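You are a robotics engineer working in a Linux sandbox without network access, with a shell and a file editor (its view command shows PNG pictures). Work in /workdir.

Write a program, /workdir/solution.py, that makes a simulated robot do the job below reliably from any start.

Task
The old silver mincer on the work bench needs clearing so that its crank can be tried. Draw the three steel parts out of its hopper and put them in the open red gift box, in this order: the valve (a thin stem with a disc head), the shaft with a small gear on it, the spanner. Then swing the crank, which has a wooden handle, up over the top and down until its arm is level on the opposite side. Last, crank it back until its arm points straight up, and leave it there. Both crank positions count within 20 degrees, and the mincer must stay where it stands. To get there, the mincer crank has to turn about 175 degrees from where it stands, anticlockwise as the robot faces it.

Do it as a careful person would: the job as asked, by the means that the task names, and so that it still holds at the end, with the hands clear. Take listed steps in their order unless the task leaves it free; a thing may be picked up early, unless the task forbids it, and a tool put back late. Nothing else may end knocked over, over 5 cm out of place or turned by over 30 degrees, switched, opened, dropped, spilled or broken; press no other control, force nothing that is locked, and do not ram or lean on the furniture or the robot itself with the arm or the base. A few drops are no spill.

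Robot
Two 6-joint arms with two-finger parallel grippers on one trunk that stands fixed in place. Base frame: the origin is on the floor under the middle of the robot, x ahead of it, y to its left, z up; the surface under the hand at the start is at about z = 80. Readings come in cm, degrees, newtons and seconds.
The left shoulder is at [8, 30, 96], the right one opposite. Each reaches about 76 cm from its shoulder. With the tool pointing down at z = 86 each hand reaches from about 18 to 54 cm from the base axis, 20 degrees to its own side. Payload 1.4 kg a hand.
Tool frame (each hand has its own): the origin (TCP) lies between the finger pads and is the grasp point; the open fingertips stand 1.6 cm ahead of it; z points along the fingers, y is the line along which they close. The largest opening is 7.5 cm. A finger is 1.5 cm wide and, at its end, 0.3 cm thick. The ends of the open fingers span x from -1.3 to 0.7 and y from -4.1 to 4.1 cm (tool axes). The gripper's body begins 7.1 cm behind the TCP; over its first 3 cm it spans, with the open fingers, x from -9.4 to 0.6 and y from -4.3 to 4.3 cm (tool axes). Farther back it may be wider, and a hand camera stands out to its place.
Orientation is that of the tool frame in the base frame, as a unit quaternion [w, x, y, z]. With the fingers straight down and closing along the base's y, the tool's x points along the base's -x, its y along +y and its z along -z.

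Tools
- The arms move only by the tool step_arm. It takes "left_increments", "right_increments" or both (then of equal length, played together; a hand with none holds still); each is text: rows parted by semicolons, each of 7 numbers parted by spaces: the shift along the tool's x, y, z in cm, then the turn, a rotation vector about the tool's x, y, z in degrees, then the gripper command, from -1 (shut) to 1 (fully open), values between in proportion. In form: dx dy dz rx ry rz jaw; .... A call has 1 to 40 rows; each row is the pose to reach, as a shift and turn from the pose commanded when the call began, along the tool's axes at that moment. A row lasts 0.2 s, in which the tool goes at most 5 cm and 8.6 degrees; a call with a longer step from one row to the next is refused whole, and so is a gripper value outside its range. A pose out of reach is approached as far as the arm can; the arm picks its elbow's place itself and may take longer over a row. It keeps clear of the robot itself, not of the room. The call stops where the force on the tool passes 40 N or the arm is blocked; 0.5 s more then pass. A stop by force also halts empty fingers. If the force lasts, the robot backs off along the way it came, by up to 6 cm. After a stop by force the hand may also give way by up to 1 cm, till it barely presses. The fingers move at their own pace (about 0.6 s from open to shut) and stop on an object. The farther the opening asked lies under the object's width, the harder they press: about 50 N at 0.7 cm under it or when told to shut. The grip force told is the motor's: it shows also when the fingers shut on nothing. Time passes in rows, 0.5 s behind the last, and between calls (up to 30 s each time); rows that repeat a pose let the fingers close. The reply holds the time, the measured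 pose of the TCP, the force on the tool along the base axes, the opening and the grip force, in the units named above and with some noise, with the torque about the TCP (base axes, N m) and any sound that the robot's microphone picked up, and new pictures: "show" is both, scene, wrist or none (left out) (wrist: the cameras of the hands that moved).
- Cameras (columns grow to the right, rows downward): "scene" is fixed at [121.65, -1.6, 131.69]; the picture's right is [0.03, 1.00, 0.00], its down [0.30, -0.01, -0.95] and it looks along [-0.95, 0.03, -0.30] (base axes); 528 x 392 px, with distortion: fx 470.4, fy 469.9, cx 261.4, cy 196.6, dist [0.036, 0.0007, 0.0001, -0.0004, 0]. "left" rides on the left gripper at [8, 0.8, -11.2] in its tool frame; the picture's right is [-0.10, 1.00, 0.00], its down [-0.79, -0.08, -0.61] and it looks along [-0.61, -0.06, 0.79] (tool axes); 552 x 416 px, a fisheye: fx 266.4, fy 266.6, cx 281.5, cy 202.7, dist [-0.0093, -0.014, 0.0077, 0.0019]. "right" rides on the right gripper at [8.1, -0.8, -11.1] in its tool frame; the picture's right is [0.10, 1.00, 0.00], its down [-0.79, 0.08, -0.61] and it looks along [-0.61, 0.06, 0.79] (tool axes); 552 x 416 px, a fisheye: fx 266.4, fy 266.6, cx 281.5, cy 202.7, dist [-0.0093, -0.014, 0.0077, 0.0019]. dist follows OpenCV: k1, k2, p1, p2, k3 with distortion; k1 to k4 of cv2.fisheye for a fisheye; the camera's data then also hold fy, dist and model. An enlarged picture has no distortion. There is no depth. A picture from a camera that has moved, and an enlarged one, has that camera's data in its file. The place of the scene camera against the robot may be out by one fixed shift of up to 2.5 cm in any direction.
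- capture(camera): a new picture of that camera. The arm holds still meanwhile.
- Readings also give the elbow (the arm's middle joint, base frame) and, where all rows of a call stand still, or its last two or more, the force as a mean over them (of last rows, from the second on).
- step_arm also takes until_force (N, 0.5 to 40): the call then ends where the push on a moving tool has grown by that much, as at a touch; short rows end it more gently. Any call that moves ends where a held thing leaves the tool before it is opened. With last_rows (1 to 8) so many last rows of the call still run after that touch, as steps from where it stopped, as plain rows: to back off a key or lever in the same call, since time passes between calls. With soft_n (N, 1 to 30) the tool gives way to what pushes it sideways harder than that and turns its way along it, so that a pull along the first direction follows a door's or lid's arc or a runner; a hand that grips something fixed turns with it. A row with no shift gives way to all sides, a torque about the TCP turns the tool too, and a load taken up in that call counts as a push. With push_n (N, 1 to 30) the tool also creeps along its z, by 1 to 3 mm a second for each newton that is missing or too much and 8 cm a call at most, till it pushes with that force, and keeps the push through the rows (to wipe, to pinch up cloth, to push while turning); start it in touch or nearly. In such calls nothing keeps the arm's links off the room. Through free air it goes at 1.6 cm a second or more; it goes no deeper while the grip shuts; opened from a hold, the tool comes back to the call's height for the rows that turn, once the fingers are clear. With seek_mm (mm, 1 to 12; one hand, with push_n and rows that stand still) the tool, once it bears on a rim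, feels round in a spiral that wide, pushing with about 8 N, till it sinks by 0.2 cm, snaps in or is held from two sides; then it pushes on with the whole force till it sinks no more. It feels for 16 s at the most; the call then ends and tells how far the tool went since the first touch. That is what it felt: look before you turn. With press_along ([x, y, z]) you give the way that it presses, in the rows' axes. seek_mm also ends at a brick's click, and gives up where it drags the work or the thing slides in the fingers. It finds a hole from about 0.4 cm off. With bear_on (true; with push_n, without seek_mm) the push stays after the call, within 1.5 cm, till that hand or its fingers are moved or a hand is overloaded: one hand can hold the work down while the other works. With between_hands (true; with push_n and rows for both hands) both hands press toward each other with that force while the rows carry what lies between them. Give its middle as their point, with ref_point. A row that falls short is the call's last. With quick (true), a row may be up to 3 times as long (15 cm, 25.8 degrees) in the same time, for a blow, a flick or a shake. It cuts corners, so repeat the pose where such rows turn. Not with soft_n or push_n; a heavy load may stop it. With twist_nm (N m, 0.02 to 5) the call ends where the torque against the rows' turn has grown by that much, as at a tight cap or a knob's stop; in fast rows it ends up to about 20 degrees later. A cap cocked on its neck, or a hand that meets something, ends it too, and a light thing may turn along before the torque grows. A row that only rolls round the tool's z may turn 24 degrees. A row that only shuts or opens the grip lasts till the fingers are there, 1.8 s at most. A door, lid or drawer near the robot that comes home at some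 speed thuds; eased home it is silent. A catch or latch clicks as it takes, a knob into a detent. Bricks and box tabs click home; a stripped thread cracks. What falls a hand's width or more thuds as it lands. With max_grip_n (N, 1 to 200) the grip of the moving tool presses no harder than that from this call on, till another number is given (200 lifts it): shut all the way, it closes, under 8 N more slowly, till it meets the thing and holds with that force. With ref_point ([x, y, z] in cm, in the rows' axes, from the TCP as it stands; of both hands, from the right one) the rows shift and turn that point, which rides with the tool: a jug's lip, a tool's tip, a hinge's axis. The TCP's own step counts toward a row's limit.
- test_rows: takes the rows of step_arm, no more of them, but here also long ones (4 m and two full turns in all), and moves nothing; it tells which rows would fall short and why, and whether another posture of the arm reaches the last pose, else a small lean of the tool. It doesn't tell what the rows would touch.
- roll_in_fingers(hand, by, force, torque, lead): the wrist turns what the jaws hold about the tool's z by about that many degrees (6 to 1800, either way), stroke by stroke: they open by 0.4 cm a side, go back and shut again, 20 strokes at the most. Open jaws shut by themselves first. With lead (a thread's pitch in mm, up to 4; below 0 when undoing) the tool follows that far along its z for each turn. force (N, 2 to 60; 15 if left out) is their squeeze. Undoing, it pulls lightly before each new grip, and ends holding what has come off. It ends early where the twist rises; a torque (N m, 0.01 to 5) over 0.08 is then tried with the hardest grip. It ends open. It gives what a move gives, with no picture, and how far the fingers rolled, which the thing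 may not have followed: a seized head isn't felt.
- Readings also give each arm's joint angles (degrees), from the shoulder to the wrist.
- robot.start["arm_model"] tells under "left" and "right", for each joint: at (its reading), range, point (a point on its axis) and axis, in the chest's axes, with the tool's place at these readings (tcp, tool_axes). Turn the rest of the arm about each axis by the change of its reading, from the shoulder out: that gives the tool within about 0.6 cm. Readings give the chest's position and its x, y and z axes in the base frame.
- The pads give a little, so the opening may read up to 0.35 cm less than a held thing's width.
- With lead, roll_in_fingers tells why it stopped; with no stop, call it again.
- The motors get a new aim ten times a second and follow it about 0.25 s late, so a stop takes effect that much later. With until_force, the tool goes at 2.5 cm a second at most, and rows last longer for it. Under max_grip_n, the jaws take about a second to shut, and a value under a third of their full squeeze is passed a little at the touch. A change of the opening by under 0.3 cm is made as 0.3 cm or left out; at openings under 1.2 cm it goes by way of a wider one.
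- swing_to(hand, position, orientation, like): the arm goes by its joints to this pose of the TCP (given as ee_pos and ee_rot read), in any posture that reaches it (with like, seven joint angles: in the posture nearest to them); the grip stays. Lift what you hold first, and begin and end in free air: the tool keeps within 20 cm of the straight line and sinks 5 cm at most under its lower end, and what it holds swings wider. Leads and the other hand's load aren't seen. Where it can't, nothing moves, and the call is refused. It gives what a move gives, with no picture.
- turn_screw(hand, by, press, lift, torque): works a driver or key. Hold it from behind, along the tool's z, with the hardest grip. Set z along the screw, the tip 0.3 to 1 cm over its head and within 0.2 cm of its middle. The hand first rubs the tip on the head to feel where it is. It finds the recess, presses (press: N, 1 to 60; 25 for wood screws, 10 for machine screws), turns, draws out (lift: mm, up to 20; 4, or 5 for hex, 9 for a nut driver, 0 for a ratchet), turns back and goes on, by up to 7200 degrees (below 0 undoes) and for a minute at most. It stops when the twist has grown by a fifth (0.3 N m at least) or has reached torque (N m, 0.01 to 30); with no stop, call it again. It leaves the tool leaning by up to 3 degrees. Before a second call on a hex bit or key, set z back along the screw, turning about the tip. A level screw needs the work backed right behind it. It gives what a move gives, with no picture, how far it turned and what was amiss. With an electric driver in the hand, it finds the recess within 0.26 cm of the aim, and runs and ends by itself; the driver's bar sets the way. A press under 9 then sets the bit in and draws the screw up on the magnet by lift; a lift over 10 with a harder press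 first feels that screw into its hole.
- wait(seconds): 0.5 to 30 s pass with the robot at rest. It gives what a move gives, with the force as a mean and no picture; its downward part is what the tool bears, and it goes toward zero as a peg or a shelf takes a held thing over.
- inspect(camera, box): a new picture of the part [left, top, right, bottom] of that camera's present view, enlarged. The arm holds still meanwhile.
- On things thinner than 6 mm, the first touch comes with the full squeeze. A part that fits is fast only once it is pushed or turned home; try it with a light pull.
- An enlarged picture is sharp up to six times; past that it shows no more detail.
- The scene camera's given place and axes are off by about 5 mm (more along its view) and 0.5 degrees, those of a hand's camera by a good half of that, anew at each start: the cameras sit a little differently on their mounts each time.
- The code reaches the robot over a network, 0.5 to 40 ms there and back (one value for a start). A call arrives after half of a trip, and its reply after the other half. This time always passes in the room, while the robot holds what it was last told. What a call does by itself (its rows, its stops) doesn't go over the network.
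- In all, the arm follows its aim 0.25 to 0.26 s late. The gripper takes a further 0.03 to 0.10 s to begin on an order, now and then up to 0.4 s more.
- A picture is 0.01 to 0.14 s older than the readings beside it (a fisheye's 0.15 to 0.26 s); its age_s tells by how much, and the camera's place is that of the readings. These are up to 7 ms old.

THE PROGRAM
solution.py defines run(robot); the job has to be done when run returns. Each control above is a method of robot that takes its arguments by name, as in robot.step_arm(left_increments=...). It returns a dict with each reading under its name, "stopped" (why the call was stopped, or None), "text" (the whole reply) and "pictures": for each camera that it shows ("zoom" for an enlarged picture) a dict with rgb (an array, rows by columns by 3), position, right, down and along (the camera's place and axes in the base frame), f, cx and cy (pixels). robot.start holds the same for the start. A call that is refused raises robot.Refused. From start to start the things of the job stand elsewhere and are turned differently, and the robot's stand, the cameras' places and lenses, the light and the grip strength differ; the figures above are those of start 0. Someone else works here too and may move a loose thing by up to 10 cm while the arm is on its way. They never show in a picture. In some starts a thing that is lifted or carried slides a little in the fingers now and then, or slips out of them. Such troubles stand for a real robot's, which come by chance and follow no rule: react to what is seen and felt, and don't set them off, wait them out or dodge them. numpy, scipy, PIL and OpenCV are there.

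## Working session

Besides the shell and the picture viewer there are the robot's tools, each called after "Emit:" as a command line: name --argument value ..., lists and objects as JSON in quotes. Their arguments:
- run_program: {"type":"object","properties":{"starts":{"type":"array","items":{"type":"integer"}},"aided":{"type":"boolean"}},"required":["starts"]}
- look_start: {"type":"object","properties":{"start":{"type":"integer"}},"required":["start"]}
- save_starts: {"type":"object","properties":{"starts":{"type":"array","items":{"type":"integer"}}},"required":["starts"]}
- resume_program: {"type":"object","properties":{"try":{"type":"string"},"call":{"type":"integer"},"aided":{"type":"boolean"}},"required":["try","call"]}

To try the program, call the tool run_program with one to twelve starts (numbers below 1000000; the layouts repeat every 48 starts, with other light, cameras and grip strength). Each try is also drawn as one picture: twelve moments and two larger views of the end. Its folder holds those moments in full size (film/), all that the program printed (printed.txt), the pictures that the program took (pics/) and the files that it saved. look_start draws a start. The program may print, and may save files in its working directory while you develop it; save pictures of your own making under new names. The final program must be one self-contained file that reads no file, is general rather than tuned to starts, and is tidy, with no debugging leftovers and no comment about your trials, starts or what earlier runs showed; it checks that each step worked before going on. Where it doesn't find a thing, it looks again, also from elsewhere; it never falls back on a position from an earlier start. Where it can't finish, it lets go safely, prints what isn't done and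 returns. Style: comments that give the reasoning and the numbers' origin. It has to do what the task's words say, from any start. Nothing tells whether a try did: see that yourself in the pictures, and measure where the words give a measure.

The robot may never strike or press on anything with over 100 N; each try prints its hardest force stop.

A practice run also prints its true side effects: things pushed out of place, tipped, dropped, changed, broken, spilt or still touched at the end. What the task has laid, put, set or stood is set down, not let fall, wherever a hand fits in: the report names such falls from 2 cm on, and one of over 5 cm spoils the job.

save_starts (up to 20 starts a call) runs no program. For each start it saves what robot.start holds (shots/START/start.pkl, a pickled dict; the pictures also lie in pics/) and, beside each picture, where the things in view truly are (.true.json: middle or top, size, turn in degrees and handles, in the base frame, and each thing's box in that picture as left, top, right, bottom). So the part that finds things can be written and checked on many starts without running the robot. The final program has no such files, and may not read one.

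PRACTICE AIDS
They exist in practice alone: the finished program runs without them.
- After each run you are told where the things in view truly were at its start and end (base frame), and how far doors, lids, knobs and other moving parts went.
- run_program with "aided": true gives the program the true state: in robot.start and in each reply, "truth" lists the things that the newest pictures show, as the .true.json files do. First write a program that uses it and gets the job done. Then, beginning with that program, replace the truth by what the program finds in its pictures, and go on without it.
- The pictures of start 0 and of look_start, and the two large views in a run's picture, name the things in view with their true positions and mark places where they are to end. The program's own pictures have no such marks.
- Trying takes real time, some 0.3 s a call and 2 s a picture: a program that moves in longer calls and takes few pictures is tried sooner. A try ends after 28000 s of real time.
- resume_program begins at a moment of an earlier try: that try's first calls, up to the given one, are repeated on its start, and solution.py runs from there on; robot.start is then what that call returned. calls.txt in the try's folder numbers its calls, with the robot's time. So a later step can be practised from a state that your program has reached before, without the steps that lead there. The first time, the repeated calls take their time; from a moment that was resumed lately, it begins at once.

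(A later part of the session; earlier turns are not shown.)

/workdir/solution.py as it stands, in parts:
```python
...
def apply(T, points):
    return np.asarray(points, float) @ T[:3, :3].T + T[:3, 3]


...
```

```bash
cd /workdir; cat src/f_scene.py
```

```text
# ------------------------------------------------------------------- looking

# In the mincer's frame: where the hands look at it from, 6 cm or more before the handle's sweep.
LEFT_POST = pose([-16, 12, 14], pointing(-30, 52))
RIGHT_POST = pose([-16, -14, 16], pointing(30, 52))


def redness(view):
    """The pixels of the gift box's paper; the bench's orange wood has more green than that."""
    red, rest = view.rgb[..., 0].astype(float), view.rgb[..., 1:].max(2).astype(float)
    return (red - rest > 0.55 * red) & (red > 45)


def box_agreement(view, red, boxes, screens):
    """For each pose of the box, the pixels of its outer walls that are red, less those that aren't and less the
    red ones in its opening, which tells it from shut red things; and the red share of its walls."""
    across, up = np.meshgrid(np.linspace(-5.6, 5.6, 7), np.linspace(1, 8.7, 5))
    wall = np.stack([BOX_HALF + 0 * up, across, up], -1).reshape(-1, 3)
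    opening = np.stack([across, 1.4 * (up - 4.85), BOX_HEIGHT + 0 * up], -1).reshape(-1, 3)
    turns = [rot(Z, turn) for turn in (0, 90, 180, 270)]
    points = np.vstack([wall @ R.T for R in turns] + [opening])
    normals = np.repeat([R @ X for R in turns] + [Z], len(wall), axis=0)
    is_wall = normals[:, 2] == 0
    points = points @ boxes[:, :3, :3].transpose(0, 2, 1) + boxes[:, None, :3, 3]
    sight = view.eye - points
    area = np.maximum(((normals @ boxes[:, :3, :3].transpose(0, 2, 1)) * sight).sum(2), 0) / norm(sight, axis=2) ** 3
    pixels = view.project(points)
    area *= view.read(view.open_pixels(screens), pixels)
    seen_red = area * view.read(red, pixels)
    good, whole = seen_red[:, is_wall].sum(1), area[:, is_wall].sum(1)
    return good - 0.7 * (whole - good) - seen_red[:, ~is_wall].sum(1), good / (whole + 1e-9)


def loose_poses(middles, axes, away):
    """A part's poses from its middles and axes, with its x about along away."""
    sides = unit(np.cross(axes, away))
    T = np.tile(np.eye(4), (len(middles), 1, 1))
    T[:, :3] = np.stack([np.cross(sides, axes), sides, axes, middles], -1)
    return T


def lying_poses(part, half, rng):
    """Random poses of a part that lies on a level square, half cm to each side of the origin."""
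    count, slope = 400 * half ** 2, np.radians(part.slope)
    middles = np.c_[rng.uniform(-half, half, (count, 2)), np.full(count, part.rests_at)]
    axes = np.cos(slope) * unit(rng.normal(size=(count, 3)) * [1, 1, 0]) + np.sin(slope) * Z
    return loose_poses(middles, axes, -Z)


def leaning_poses(part, eye, rng, count=60000):
    """Random poses, in the mincer's frame, of a part that has fallen back into the hopper: its tail beside or
    on the sockets, its shank through the mouth and in half of them against the rim."""
    angles, shares = rng.uniform(0, 2 * np.pi, (2, count)), np.sqrt(rng.uniform(0, 1, (2, count)))
    tails = in_oval(THROAT, angles[0], 0.3, shares[0]) + rng.uniform(-0.7, 3, (count, 1)) * Z
    axes = unit(in_oval(MOUTH, angles[1], 0.6, np.minimum(1.4 * shares[1], 1)) - tails)
    roll = rng.normal(size=(count, 3)) * (part is SPANNER)  # the other parts look alike from all sides
    return loose_poses(tails - part.shape.corners[:, 2].min() * axes, axes, unit(tails - eye) + 0.7 * roll)


class Scene:
    """Where the things are believed to be, and the ways to look for them."""

    def __init__(self, robot):
        self.belief, self.rng = Belief(), np.random.default_rng(0)
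        self.left, self.right = (Arm(robot, side, self.belief) for side in ("left", "right"))
        self.belief.reset("crank", CRANK_AT_REST, 1)
        self.seats = {part: part.seat for part in PARTS}  # the parts in the hopper, in the mincer's frame
        self.laid = {}  # the parts in the box, in its frame
        self.part = self.anchor = self.nominal = None
        self.ends_seen = []  # the directions in which the right camera has seen the tracked part's nearer end

    def mincer(self):
        return self.belief.standing("mincer")

    def box(self):
        return self.belief.standing("box")

    def angle(self):
        return self.belief["crank"][0]

    def crank(self):
        return self.mincer() @ crank_turn(self.angle())

    def track(self, part, anchor, nominal, shift, turn):
        """Follows a part from now on, at the pose nominal in the frame that the function anchor gives.
        It may be shifted and turned from there by so much along and about that frame's axes."""
        self.part, self.anchor, self.nominal, self.ends_seen = part, anchor, nominal, []
        self.belief.reset("part", 0, [*shift, *turn])

    def track_loose(self, part, T, shift=(1, 1, 0.1), turn=(1, 1, 5)):
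        self.track(part, lambda: pose(T[:3, 3]), pose(R=T[:3, :3]), shift, turn)

    def part_pose(self):
        shift, turn = np.split(self.belief["part"], 2)
        return self.anchor() @ pose(shift, rot(turn, norm(turn))) @ self.nominal

    def mincer_pieces(self, crank=True, without=None):
        """The mincer with the parts that are in it, in its own frame."""
        parts = [piece for part, seat in self.seats.items() if part is not without for piece in placed(seat, part.bare)]
        return BODY + parts + (placed(crank_turn(self.angle()), CRANK) if crank else [])

    def mincer_screen(self, **choice):
        return Shape(self.mincer_pieces(**choice) + FOOT), self.mincer()

    def obstacles(self, without=None):
        mincer = self.mincer_pieces(without=without) + FOOT
        return Shape(placed(self.mincer(), mincer) + [apply(self.box(), BOX.corners)])

    # The mincer and its crank

    def see_mincer(self, arm, view, crank=False, **options):
        """Without the crank as a rule, which may have turned. The body mirrors the bench, so its outline is faint."""
        return arm.sight(view, Shape(self.mincer_pieces(crank)), self.mincer, HOPPER_TOP, good=0.2, **options)

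    def check_mincer(self):
        """Tells whether the mincer is about where it was."""
        arm = self.left
        arm.move(self.mincer() @ LEFT_POST)
        self.belief.loosen("mincer", [0.5, 0.5, 0, 2])
        view = arm.look(apply(self.mincer(), np.vstack(self.mincer_pieces(crank=False))), 4)
        return self.see_mincer(arm, view, draws=8000)

    def find_mincer(self):
        """Searches all of the bench that both arms reach, from one place after another."""
        arm, shape = self.left, Shape(self.mincer_pieces())
        for position, heading in (([40, 17, 110], -20), ([40, 4, 112], -12), ([41, 28, 110], -35)):
            arm.move(pose(position, pointing(heading, 43)))
            view = arm.look()
            guess = pose([60, 5, BENCH + PIVOT_HEIGHT])  # only the middle of the search, which goes some 25 cm around
            centre = apply(guess, HOPPER_TOP)
            doubt = spread([7, 7, 0.3], [0.1, 0.1, 4], centre) + spread(0.7, 3, centre, arm.pose[:3, 3])
            match = fit(view, shape, guess, centre, doubt, [arm.screen()], draws=40000, finalists=16)
            if match.quality > 0.2:
                self.belief.stand("mincer", match.pose, BENCH + PIVOT_HEIGHT, 3, 4)
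                if self.see_mincer(arm, view, crank=True, draws=12000) and self.check_mincer():
                    # The hands rest over the bench from now on; its edge is some 18 cm before the crank's pivot.
                    self.left.rest[0, 3] = self.right.rest[0, 3] = self.mincer()[0, 3] - 14
                    return
        raise Trouble("the mincer isn't found")

    def see_crank(self, arm, view):
        return arm.sight(view, Shape(CRANK), self.crank, CRANK_MIDDLE, [self.mincer_screen(crank=False)], good=0.25)

    def find_crank(self, arm):
        """Only friction holds the crank, and a jolt lets it sink. So it is looked for near its last angle,
        and failing that at all angles that the bench leaves it."""
        view, shape, screens = arm.look(), Shape(CRANK), [arm.screen(), self.mincer_screen(crank=False)]

        def score(angle):
            T = self.mincer() @ crank_turn(angle)
            centre = apply(T, CRANK_MIDDLE)
            doubt = spread(0.4, 1, centre) + spread(0, [4, 0, 0], centre, T[:3, 3], T[:3, :3])
            return fit(view, shape, T, centre, doubt, screens, draws=600, finalists=2).score

        last = self.angle()
        for angles in (last + np.arange(-24, 25, 8), np.arange(-30, 211, 8)):
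            self.belief.reset("crank", max(angles, key=score), 5)
            if self.see_crank(arm, view):
                return
        self.belief.reset("crank", last, 5)
        raise Trouble("the crank isn't found")

    # The gift box

    def see_box(self, view):
        return self.right.sight(view, BOX, self.box, 6 * Z, [self.mincer_screen()], good=0.4)

    def check_box(self):
        """Someone may have moved the box. Tells whether it is about where it was."""
        arm = self.right
        self.belief.loosen("box", [1.2, 1.2, 0, 5])
        view = arm.look()
        if not self.see_box(view):
            return False
        if norm(apply(self.crank(), [-5, -CRANK_RADIUS, 0]) - apply(self.box(), BOX_HEIGHT * Z)) < 16:
            self.belief.loosen("crank", 1)  # the hand has to pass close by the handle
            self.see_crank(arm, view)
        return True

    def search_box(self):
        """Tries the box at all places near something red that is in the right arm's reach."""
        arm = self.right
        view = arm.look()
        red = redness(view)
        spots = view.on_level(np.argwhere(red)[:, ::-1], BENCH + BOX_HEIGHT / 2)
        spots = spots[norm(spots - arm.base, axis=1) < 85, :2]
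        spots, counts = np.unique((spots / 3).round() * 3, axis=0, return_counts=True)
        grid = np.array([spot for spot in product(np.arange(20, 90, 1.5), np.arange(-80, 30, 1.5))
                         if (norm(spots[counts > 10] - spot, axis=1) < 8).any()])
        if not len(grid):
            return False
        boxes = np.array([pose([x, y, BENCH], R) for R in [rot(Z, turn) for turn in range(0, 90, 10)] for x, y in grid])
        agreement, share = box_agreement(view, red, boxes, [arm.screen(), self.mincer_screen()])
        self.belief.stand("box", boxes[agreement.argmax()], BENCH, 2, 6)
        return share[agreement.argmax()] > 0.55 and self.see_box(view)

    def find_box(self):
        for position, heading in (([40, -30, 108], 0), ([42, -16, 110], -10), ([40, -42, 108], 15)):
            self.right.move(pose(position, pointing(heading, 34)))
            if self.search_box():
                return
        raise Trouble("the gift box isn't found")

    # The part that is tracked

    def see_seated(self, arm):
        """Looks at the hopper and then at the part in it. A part that is missed there has to be searched for."""
        part = self.part
        around = [apply(each.seat, np.vstack(each.bare)) for each in PARTS] + [HOPPER_TOP + [[0, 5, -3], [0, -5, -3]]]
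        view = arm.look(apply(self.mincer(), np.vstack(around + [apply(self.seats[part], part.head_at * Z)])))
        if not self.see_mincer(arm, view):
            raise Trouble("the mincer isn't where it was")
        if not arm.sight(view, Shape(part.bare), self.part_pose, part.head_at * Z,
                         [self.mincer_screen(without=part)], draws=1000, finalists=4):
            del self.seats[part]
            raise Trouble("the %s isn't where it was in the hopper" % part.name)

    def close_up(self, arm):
        return arm.look(apply(self.part_pose(), self.part.shape.corners), 2.5)

    def see_loose(self, arm, **options):
        screens = [self.mincer_screen(), (BOX, self.box())]
        return arm.sight(self.close_up(arm), self.part.shape, self.part_pose, 0 * Z, screens, **options)

    def see_held(self, arm, other):
        """Looks at the part between the hands. The other hand's fingertips show where that hand truly is."""
        view = arm.look(np.vstack([apply(self.part_pose(), self.part.shape.corners), other.pose[:3, 3]]), 2.5)
        if other.laden:  # the long edges of the fingers alone could be matched anywhere along them
            whole = fingertips(other.width, placed(inv(other.pose) @ self.part_pose(), self.part.shape.pieces))
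            arm.sight(view, whole, lambda: other.pose, 0 * Z, faults=(0.3, 1.5))
        arm.sight(view, fingertips(other.width), lambda: other.pose, 0 * Z, [(self.part.shape, self.part_pose())])
        return arm.sight(view, self.part.shape, self.part_pose, 0 * Z, [other.screen()])

    def seems_slid(self):
        """Whether the right camera sees the nearer end of the part in its hand away from its place. It sees the
        part nearly end on, which is too little to measure it by. So the left camera has to settle each alarm,
        and the same sight raises no second one."""
        arm, view, T = self.right, self.close_up(self.right), self.part_pose()
        doubt = spread([0.6, 0.1, 0.3], [1.5, 8, 1.5], arm.pose[:3, 3], axes=arm.pose[:3, :3])
        match = fit(view, self.part.shape, T, arm.pose[:3, 3], doubt, [arm.screen()])
        due, seen = (unit(min(apply(inv(view.pose) @ each, [5 * Z, -5 * Z]), key=norm)) for each in (T, match.pose))
        off = min(norm(seen - end) for end in [due, *self.ends_seen])
        self.ends_seen.append(seen)
        return off > 0.055  # 0.5 cm at the end's distance of 9 cm

    # A part that has fallen

    def over_box(self):
        return np.abs((inv(self.box()) @ self.part_pose())[:2, 3]).max() < BOX_HALF

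    def search_part(self, arm, part, poses, shift, turn):
        """Looks for a part at many poses, from which it may be shifted and turned by so much, and checks the best
        fit, either way round, in a picture of its own. The part is tracked there if it is found."""
        def best_fit(view, guesses, **options):
            return max((fit(view, part.shape, T, T[:3, 3], spread(shift, turn, T[:3, 3]), screens, **options)
                        for T in guesses), key=Match.distinctness)

        screens = [arm.screen(), self.mincer_screen(), (BOX, self.box())]
        view = arm.look(poses[::20, :3, 3], 5)
        T = best_fit(view, likeliest(view, part.shape, poses, screens), draws=600, finalists=3).pose
        best = best_fit(arm.look(apply(T, part.shape.corners), 2.5), [T, pose(T[:3, 3], rot(Z, 180) @ T[:3, :3])])
        if best.distinctness() < 0.16:  # parts reach 0.2 to 0.35, clutter 0.1
            return False
        self.track_loose(part, best.pose, shift, turn)
        if self.over_box():
            self.laid[part] = inv(self.box()) @ best.pose
        return True

    def search_level(self, arm, part, frame, half):
        """Looks for a part that lies within a square, half cm to each side of a frame's origin."""
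        return self.search_part(arm, part, frame @ lying_poses(part, half, self.rng), (0.8, 0.8, 0.1), (1.5, 1.5, 5))

    def search_floor(self, part):
        """Looks for a part in the box, from where the right hand stands over it."""
        return self.search_level(self.right, part, shifted(self.box(), (BOX_FLOOR + 0.3) * Z), 5)

    def search_box_for(self, part):
        arm, middle = self.right, apply(self.box(), 18 * Z)  # the hand passes 3 cm over the crank there
        for tilt in range(15, 50, 5):
            over = pose(middle, pointing(bearing(arm.base, middle), tilt))
            if arm.slack(over) > 0.3:
                arm.follow(arm.way_back(over)[::-1] + [over])
                found = self.search_floor(part)
                arm.withdraw()
                return found
        return False

    def search_bench(self, arm, spot, part):
        """Looks at the bench about a spot, as steeply as the arm can from above the parts in the hopper.
        Each tilt has the distance that puts the spot 20 degrees off the camera's axis, clear of the fingers."""
        heading = bearing(arm.base, spot)
        for tilt, distance in ((10, 10), (20, 16), (30, 24), (38, 33)):
            above = pose(spot + 28 * Z - distance * rot(Z, heading) @ X, pointing(heading, tilt))
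            if arm.slack(above) > 0.3:
                arm.move(above)
                found = self.search_level(arm, part, pose(spot), 12)
                arm.move(arm.rest)
                return found
        return False

    def search_hopper(self, part):
        """Looks for a part that stands in the hopper at any lean, its tail among the sockets. One view can't
        tell that lean, so both hands look. The part gets a new seat."""
        left, right = self.left, self.right
        left.move(self.mincer() @ LEFT_POST)
        poses = self.mincer() @ leaning_poses(part, apply(LEFT_POST, left.lens.eye), self.rng)
        found = self.search_part(left, part, poses, (1, 1, 1), (8, 8, 8)) and self.see_loose(left)
        if found:
            right.move(self.mincer() @ RIGHT_POST)
            found = self.see_loose(right)
            right.move(right.rest)
        left.move(left.rest)
        if found:
            self.seats[part] = inv(self.mincer()) @ self.part_pose()
        return found

    def find_part(self, part):
        """Searches the hopper, the box and the bench for a part, beginning near where it was last known to be."""
        last, over_box = self.part_pose()[:3, 3], self.over_box()
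        places = [(norm(apply(self.mincer(), HOPPER_TOP)[:2] - last[:2]), self.search_hopper),
                  (0 if over_box else 30, self.search_box_for)]
        for x, y in product(self.mincer()[0, 3] + np.array([-12, 6]), range(-48, 43, 18)):
            spot = np.array([x, y, BENCH])
            for rank, arm in enumerate(sorted((self.left, self.right), key=lambda arm: norm(spot - arm.base))):
                places.append((norm(spot[:2] - last[:2]) + 10 * rank, partial(self.search_bench, arm, spot)))
        if any(search(part) for _, search in sorted(places, key=lambda place: place[0])):
            return
        if not over_box:
            raise Trouble("the %s isn't found" % part.name)
        # It fell over the opening and lies nowhere else, so the near wall or the other parts hide it.
        self.laid[part] = inv(self.box()) @ self.part_pose()
```

```bash
cd /workdir; for s in 039_start9615 039_start9628 037_start9609; do echo "=== $s"; cat runs/$s/printed.txt; ls runs/$s; ls runs/$s/pics | wc -l; done; head -c 1500 runs/039_start9628/calls.txt
```

```text
=== 039_start9615
Trouble: the part has slipped out of the right hand
Trouble: the part has slipped out of the right hand
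Trouble: the shaft lies where no hand can take it
Trouble: the shaft lies where no hand can take it
Trouble: the shaft lies where no hand can take it
Trouble: the shaft isn't found
Not done: the shaft into the gift box; the spanner into the gift box; the crank over to level; the crank back to upright
calls.txt
film
film.png
pics
printed.txt
solution.py
202
=== 039_start9628
Trouble: the part has slipped out of the right hand
Trouble: the shaft lies where no hand can take it
Trouble: the shaft lies where no hand can take it
Trouble: the shaft lies where no hand can take it
Trouble: the shaft lies where no hand can take it
Trouble: the shaft lies where no hand can take it
Not done: the shaft into the gift box; the spanner into the gift box; the crank over to level; the crank back to upright
calls.txt
film
film.png
pics
printed.txt
solution.py
114
=== 037_start9609
Trouble: the part has slipped out of the right hand
Trouble: the part has slipped out of the right hand
Trouble: the shaft isn't found
Trouble: the shaft isn't found
Trouble: the shaft isn't found
Trouble: the shaft isn't found
Not done: the shaft into the gift box; the spanner into the gift box; the crank over to level; the crank back to upright
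calls.txt
film
film.png
pics
printed.txt
solution.py
498
1 1.6 s step_arm
2 4.9 s step_arm
3 5.7 s step_arm
4 6.4 s step_arm
5 9.7 s step_arm
6 10.5 s step_arm
7 12.0 s step_arm
8 12.1 s capture
9 14.9 s step_arm
10 14.9 s inspect
11 16.1 s capture
12 18.0 s step_arm
13 19.6 s step_arm
14 19.6 s capture
15 20.6 s capture
16 23.3 s step_arm
17 24.0 s step_arm
18 24.1 s inspect
19 26.1 s step_arm
20 26.1 s inspect
21 28.1 s step_arm
22 29.4 s step_arm
23 30.4 s step_arm
24 32.3 s step_arm
25 34.3 s step_arm
26 36.8 s step_arm
27 37.9 s step_arm
28 41.4 s step_arm
29 41.4 s inspect
30 43.0 s step_arm
31 46.0 s step_arm
32 46.9 s step_arm
33 46.9 s inspect
34 49.0 s step_arm
35 49.0 s inspect
36 49.9 s inspect
37 52.4 s step_arm
38 53.6 s step_arm
39 54.5 s step_arm
40 55.8 s step_arm
41 56.8 s step_arm
42 56.8 s inspect
43 59.4 s step_arm
44 63.8 s step_arm
45 64.8 s step_arm
46 64.8 s capture
47 66.5 s step_arm
48 67.4 s step_arm
49 68.4 s step_arm
50 69.4 s step_arm
51 70.1 s step_arm
52 70.2 s capture
53 70.8 s inspect
54 72.5 s step_arm
55 73.4 s step_arm
56 74.6 s step_arm
57 75.5 s step_arm
58 76.7 s step_arm
59 77.6 s step_arm
60 78.5 s step_arm
61 81.5 s step_arm
62 81.5 s inspect
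63 82.9 s inspect
64 85.0 s step_arm
65 86.1 s step_arm
66 87.2 s step_arm
67 89.4 s step_arm
68 89.4 s inspect
69 91.8 s step_arm
70 91.8 s inspect
71 93.9 s step_arm
72 95.2 s step_arm
73 96.2 s step_arm
74 98.1 s step_arm
75 100.0 s step_arm
76 102.6 s step_arm
77 103.7 s step_arm
78 107.4 s step_arm
79 107.4 s inspect
80 109.0 s step_arm
81 111.5
```

```bash
cd /workdir; sed -n 80,125p runs/039_start9628/calls.txt | tr '\n' ';'; echo; ls runs/039_start9628/pics | grep png | tr '\n' ' '; echo; ls runs/039_start9615/pics | grep png | tr '\n' ' '
```

```text
80 109.0 s step_arm;81 111.5 s step_arm;82 112.5 s step_arm;83 112.5 s inspect;84 114.6 s step_arm;85 114.6 s inspect;86 115.4 s inspect;87 118.1 s step_arm;88 119.5 s step_arm;89 120.5 s step_arm;90 121.8 s step_arm;91 123.3 s step_arm;92 123.3 s inspect;93 126.0 s step_arm;94 129.4 s step_arm;95 131.0 s wait;96 131.7 s step_arm;97 135.8 s step_arm;98 136.6 s step_arm;99 137.5 s step_arm;100 141.8 s step_arm;101 142.9 s step_arm;102 144.3 s step_arm;103 144.4 s inspect;104 145.7 s capture;105 147.6 s step_arm;106 149.1 s step_arm;107 149.2 s capture;108 150.2 s capture;109 152.4 s step_arm;110 152.4 s inspect;111 154.2 s inspect;112 157.9 s step_arm;113 160.1 s step_arm;114 160.8 s step_arm;115 161.5 s step_arm;116 162.3 s step_arm;117 163.7 s step_arm;118 163.7 s inspect;119 164.9 s capture;120 166.8 s step_arm;121 168.4 s step_arm;122 168.4 s capture;123 169.3 s capture;124 171.3 s step_arm;125 171.4 s inspect;
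000_left.png 000_right.png 000_scene.png 010_left.png 012_zoom.png 013_left.png 017_right.png 018_right.png 022_zoom.png 024_zoom.png 035_zoom.png 040_zoom.png 043_zoom.png 044_zoom.png 051_zoom.png 056_right.png 063_right.png 064_zoom.png 075_zoom.png 076_zoom.png 082_zoom.png 084_zoom.png 096_zoom.png 100_zoom.png 103_zoom.png 104_zoom.png 111_zoom.png 125_zoom.png 126_left.png 129_right.png 130_right.png 133_zoom.png 134_zoom.png 142_zoom.png 143_left.png 146_right.png 147_right.png 150_zoom.png 151_zoom.png 159_zoom.png 160_left.png 163_right.png 164_right.png 167_zoom.png 168_zoom.png 176_zoom.png 177_left.png 180_right.png 181_right.png 183_zoom.png 184_zoom.png 192_zoom.png 193_left.png 196_right.png 197_right.png 200_zoom.png 201_zoom.png 
000_left.png 000_right.png 000_scene.png 010_left.png 012_zoom.png 013_left.png 017_right.png 018_right.png 021_zoom.png 023_zoom.png 034_zoom.png 039_zoom.png 042_zoom.png 043_zoom.png 051_zoom.png 057_right.png 063_right.png 064_zoom.png 077_zoom.png 078_zoom.png 085_zoom.png 088_zoom.png 100_zoom.png 105_zoom.png 108_zoom.png 109_zoom.png 117_zoom.png 131_zoom.png 132_left.png 135_right.png 136_right.png 139_zoom.png 140_zoom.png 146_zoom.png 148_zoom.png 162_zoom.png 163_left.png 166_right.png 167_right.png 170_zoom.png 171_zoom.png 179_zoom.png 180_left.png 183_right.png 184_right.png 186_zoom.png 187_zoom.png 195_zoom.png 196_left.png 199_right.png 200_right.png 203_zoom.png 204_zoom.png 212_zoom.png 213_left.png 216_right.png 217_right.png 219_zoom.png 220_zoom.png 224_zoom.png 225_zoom.png 228_zoom.png 229_zoom.png 233_zoom.png 234_zoom.png 237_zoom.png 238_zoom.png 241_zoom.png 242_zoom.png 246_zoom.png 247_zoom.png 250_zoom.png 251_zoom.png 255_zoom.png 256_zoom.png 259_zoom.png 260_zoom.png 263_zoom.png 264_zoom.png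 270_zoom.png 271_zoom.png 274_zoom.png 275_zoom.png 279_zoom.png 280_zoom.png 283_zoom.png 284_zoom.png 287_zoom.png 288_zoom.png 292_zoom.png 293_zoom.png 296_zoom.png 297_zoom.png 300_zoom.png 301_zoom.png 305_zoom.png 306_zoom.png 309_zoom.png 310_zoom.png 314_zoom.png 315_zoom.png 
```

```bash
cd /workdir; cat > dev/mont.py <<'E'
import sys,cv2,numpy as np
out=sys.argv[1]; cols=int(sys.argv[2]); ims=[]
for f in sys.argv[3:]:
    im=cv2.imread(f); h,w=im.shape[:2]; s=min(600/w,520/h); im=cv2.resize(im,(int(w*s),int(h*s)),interpolation=cv2.INTER_AREA)
    c=np.zeros((520,600,3),np.uint8); c[:im.shape[0],:im.shape[1]]=im
    cv2.putText(c,f.split('/')[-3][-9:]+' '+f.split('/')[-1],(5,510),0,0.6,(0,255,255),2); ims.append(c)
while len(ims)%cols: ims.append(np.zeros_like(ims[0]))
cv2.imwrite(out,np.vstack([np.hstack(ims[i:i+cols]) for i in range(0,len(ims),cols)]))
E
python dev/mont.py /tmp/m.png 3 runs/039_start9628/pics/{100,103,111}_zoom.png runs/039_start9615/pics/{105,108,117}_zoom.png
```

```text
(no output)
```

View /tmp/m.png

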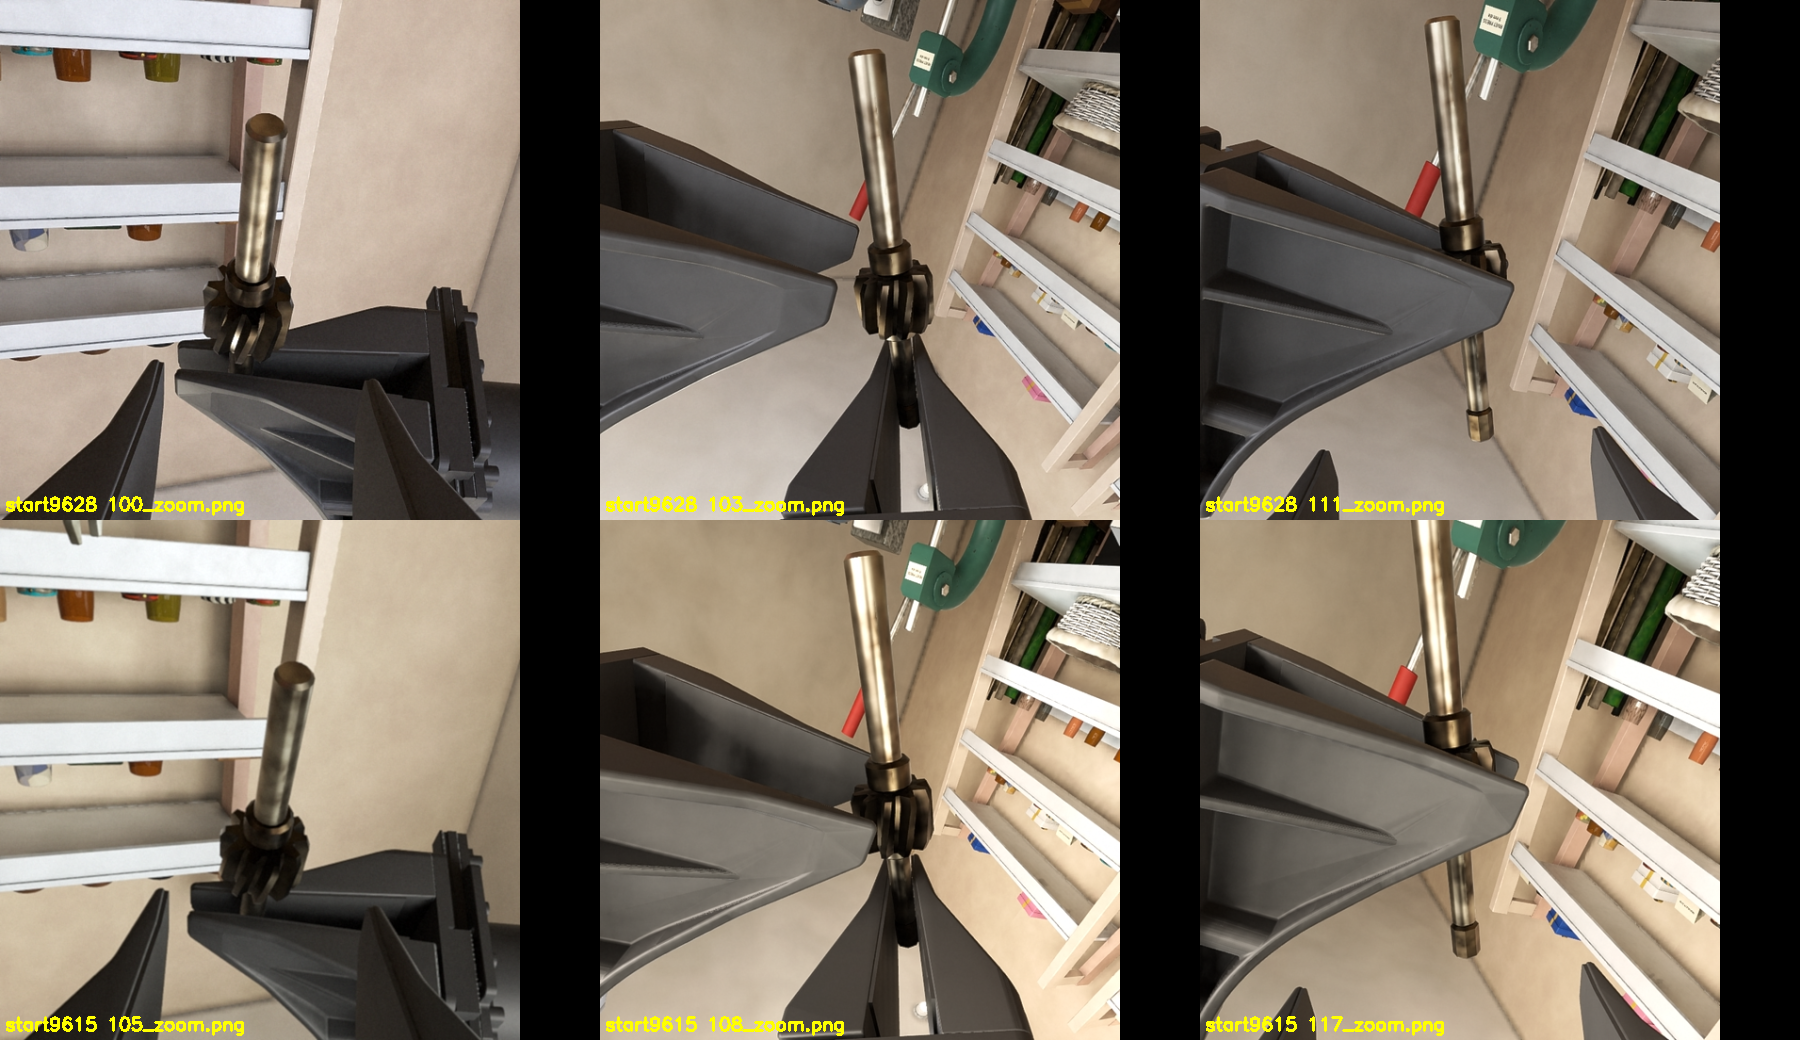

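```bash
cd /workdir; cat > /tmp/diag.py <<'E'
import numpy as np, cv2
from scipy.spatial.transform import Rotation as Ro
def run(robot):
    r=robot.start
    def show(r,tag):
        print(tag, r["clock"], r["right_ee_pos"], "w",r["right_width"],"grip",r["right_grasp_force"],"F",r["right_wrist_force"],r["stopped"])
    def pic():
        robot.inspect(camera="right",box=[180,60,380,330])
    show(r,"start"); pic()
    w,x,y,z=r["right_ee_rot"]; R0=Ro.from_quat([x,y,z,w]); p0=np.array(r["right_ee_pos"])
    R1=Ro.from_euler("y",-30,degrees=True)*Ro.from_quat([0,1,0,0]); p1=np.array([55,-27,107.])
    d=(R0.inv()*R1).as_rotvec(); N=16
    P=[(p0+(p1-p0)*k/N,R0*Ro.from_rotvec(d*k/N)) for k in range(N+1)]
    for a in range(0,N,2):
        pa,Ra=P[a]
        rows=";".join(" ".join("%.3f"%v for v in (*Ra.inv().apply(p-pa),*(Ra.inv()*R).as_rotvec(degrees=True),-1)) for p,R in P[a+1:a+3])
        r=robot.step_arm(right_increments=rows); show(r,a); pic()
        if r["stopped"]: break
E
cp /tmp/diag.py solution.py
```

```text
(no output)
```

Emit:
resume_program --try "039_start9628" --call 93

```text
start 9628: the program ran to its end; ended at 129 s after 5 calls; force stops 0; side effects: none; picture: runs/040_start9628/film.png
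truly, at the start (base frame, cm): engine valve middle [68.3, 10.3, 97.8], turned 65.0 degrees; gift box middle [62.7, -26.2, 84.8], turned 76.0 degrees; pinion shaft middle [64.8, 6.8, 98.0], turned 65.0 degrees; old spanner middle [67.0, 10.2, 97.5], turned 65.0 degrees; mincer crank middle [57.6, -1.6, 91.9], turned to -56.8 degrees (shut 0.0, open 360.0); tag drawer middle [60.7, 25.5, 66.9], slid to 0.0 (shut 0.0, open 32.0); strap drawer middle [60.7, -25.0, 66.9], slid to 0.0 (shut 0.0, open 32.0); ribbon bracelet middle [72.5, 34.0, 81.1], turned -90.0 degrees; mincer ornament middle [70.8, 9.9, 87.8], turned 90.0 degrees; leather key fob middle [75.0, -20.9, 80.3], turned -90.0 degrees; brown fob rivet middle [75.0, -19.5, 81.0], slid to 0.0 (shut 0.0, open 0.3); mincer ring nut middle [72.3, 10.1, 90.7], turned to 0.0 degrees (shut 0.0, open 120.0); brown fob key ring middle [75.0, -16.8, 80.3], turned to -0.1 degrees (shut -120.0, open 120.0); sponge middle [75.0, 50.0, 81.6]; care card middle [73.5, -7.2, 80.1], turned -90.0 degrees; ribbon bracelet middle [82.5, -30.0, 81.2], turned -90.0 degrees
truly, at the end (base frame, cm): engine valve middle [62.0, -25.5, 81.4], turned -33.0 degrees; gift box middle [62.7, -26.2, 84.8], turned 76.0 degrees; pinion shaft middle [47.8, -1.2, 81.2], turned 127.0 degrees; old spanner middle [67.0, 10.2, 97.5], turned 65.0 degrees; mincer crank middle [57.6, -1.6, 91.8], turned to -57.1 degrees (shut 0.0, open 360.0); mincer ornament middle [70.8, 9.9, 87.8], turned 90.0 degrees; mincer ring nut middle [72.3, 10.1, 90.7], turned to 0.0 degrees (shut 0.0, open 120.0); care card middle [73.5, -7.2, 80.1], turned -90.0 degrees; brown fob key ring middle [75.0, -16.8, 80.3], turned to -0.1 degrees (shut -120.0, open 120.0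); brown fob rivet middle [75.0, -19.5, 81.0], slid to 0.0 (shut 0.0, open 0.3); leather key fob middle [75.0, -20.9, 80.3], turned -90.0 degrees; teal fob key ring middle [81.5, -16.8, 80.3], turned to -0.1 degrees (shut -120.0, open 120.0); teal fob rivet middle [81.5, -19.5, 81.0], slid to 0.0 (shut 0.0, open 0.3); ribbon bracelet middle [72.5, 34.0, 81.1], turned -90.0 degrees; leather key fob middle [81.5, -20.9, 80.3], turned -90.0 degrees; ink pad middle [89.0, -10.0, 80.8], turned -90.0 degrees
truly, parts that move: mincer crank turns from 0 (shut) to 360 (open) degrees: -56.8 at the start, -57.1 to -56.8 on the way, -57.1 at the end; tag drawer slides from 0 (shut) to 320 (open) mm: 0 at the start, 0 to 0 on the way, 0 at the end; strap drawer slides from 0 (shut) to 320 (open) mm: 0 at the start, 0 to 0 on the way, 0 at the end; brown fob rivet slides from 0 (shut) to 3 (open) mm: 0 at the start, 0 to 0 on the way, 0 at the end; mincer ring nut turns from 0 (shut) to 120 (open) degrees: 0 at the start, 0 to 0 on the way, 0 at the end; brown fob key ring turns from -120 (shut) to 120 (open) degrees: -0.1 at the start, -0.1 to -0.1 on the way, -0.1 at the end; press lever turns from 0 (shut) to 63 (open) degrees: -0 at the start, -0 to -0 on the way, -0 at the end; press ram slides from 0 (shut) to 30 (open) mm: 0 at the start, 0 to 0 on the way, 0 at the end
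start 126.0 [52.86, 5.86, 106.69] w 2.21 grip 51.0 F [-1.6, -1.8, 0.3] None
0 127.0 [53.07, 1.99, 105.1] w 2.21 grip 51.1 F [0.9, 0.3, -0.9] None
2 128.5 [53.47, -1.89, 105.69] w 0.0 grip 37.6 F [0.2, 0.4, 0.4] stopped in row 2 (right hand): the held thing left the tool; the commanded pose is now the measured one
```

```bash
cd /workdir; cp dev/solution_039.py solution.py; ls runs/040_start9628/pics; python dev/mont.py /tmp/m.png 3 $(ls runs/040_start9628/pics/*zoom.png | tail -3)
```

```text
114_zoom.json
114_zoom.png
116_zoom.json
116_zoom.png
119_zoom.json
119_zoom.png
```

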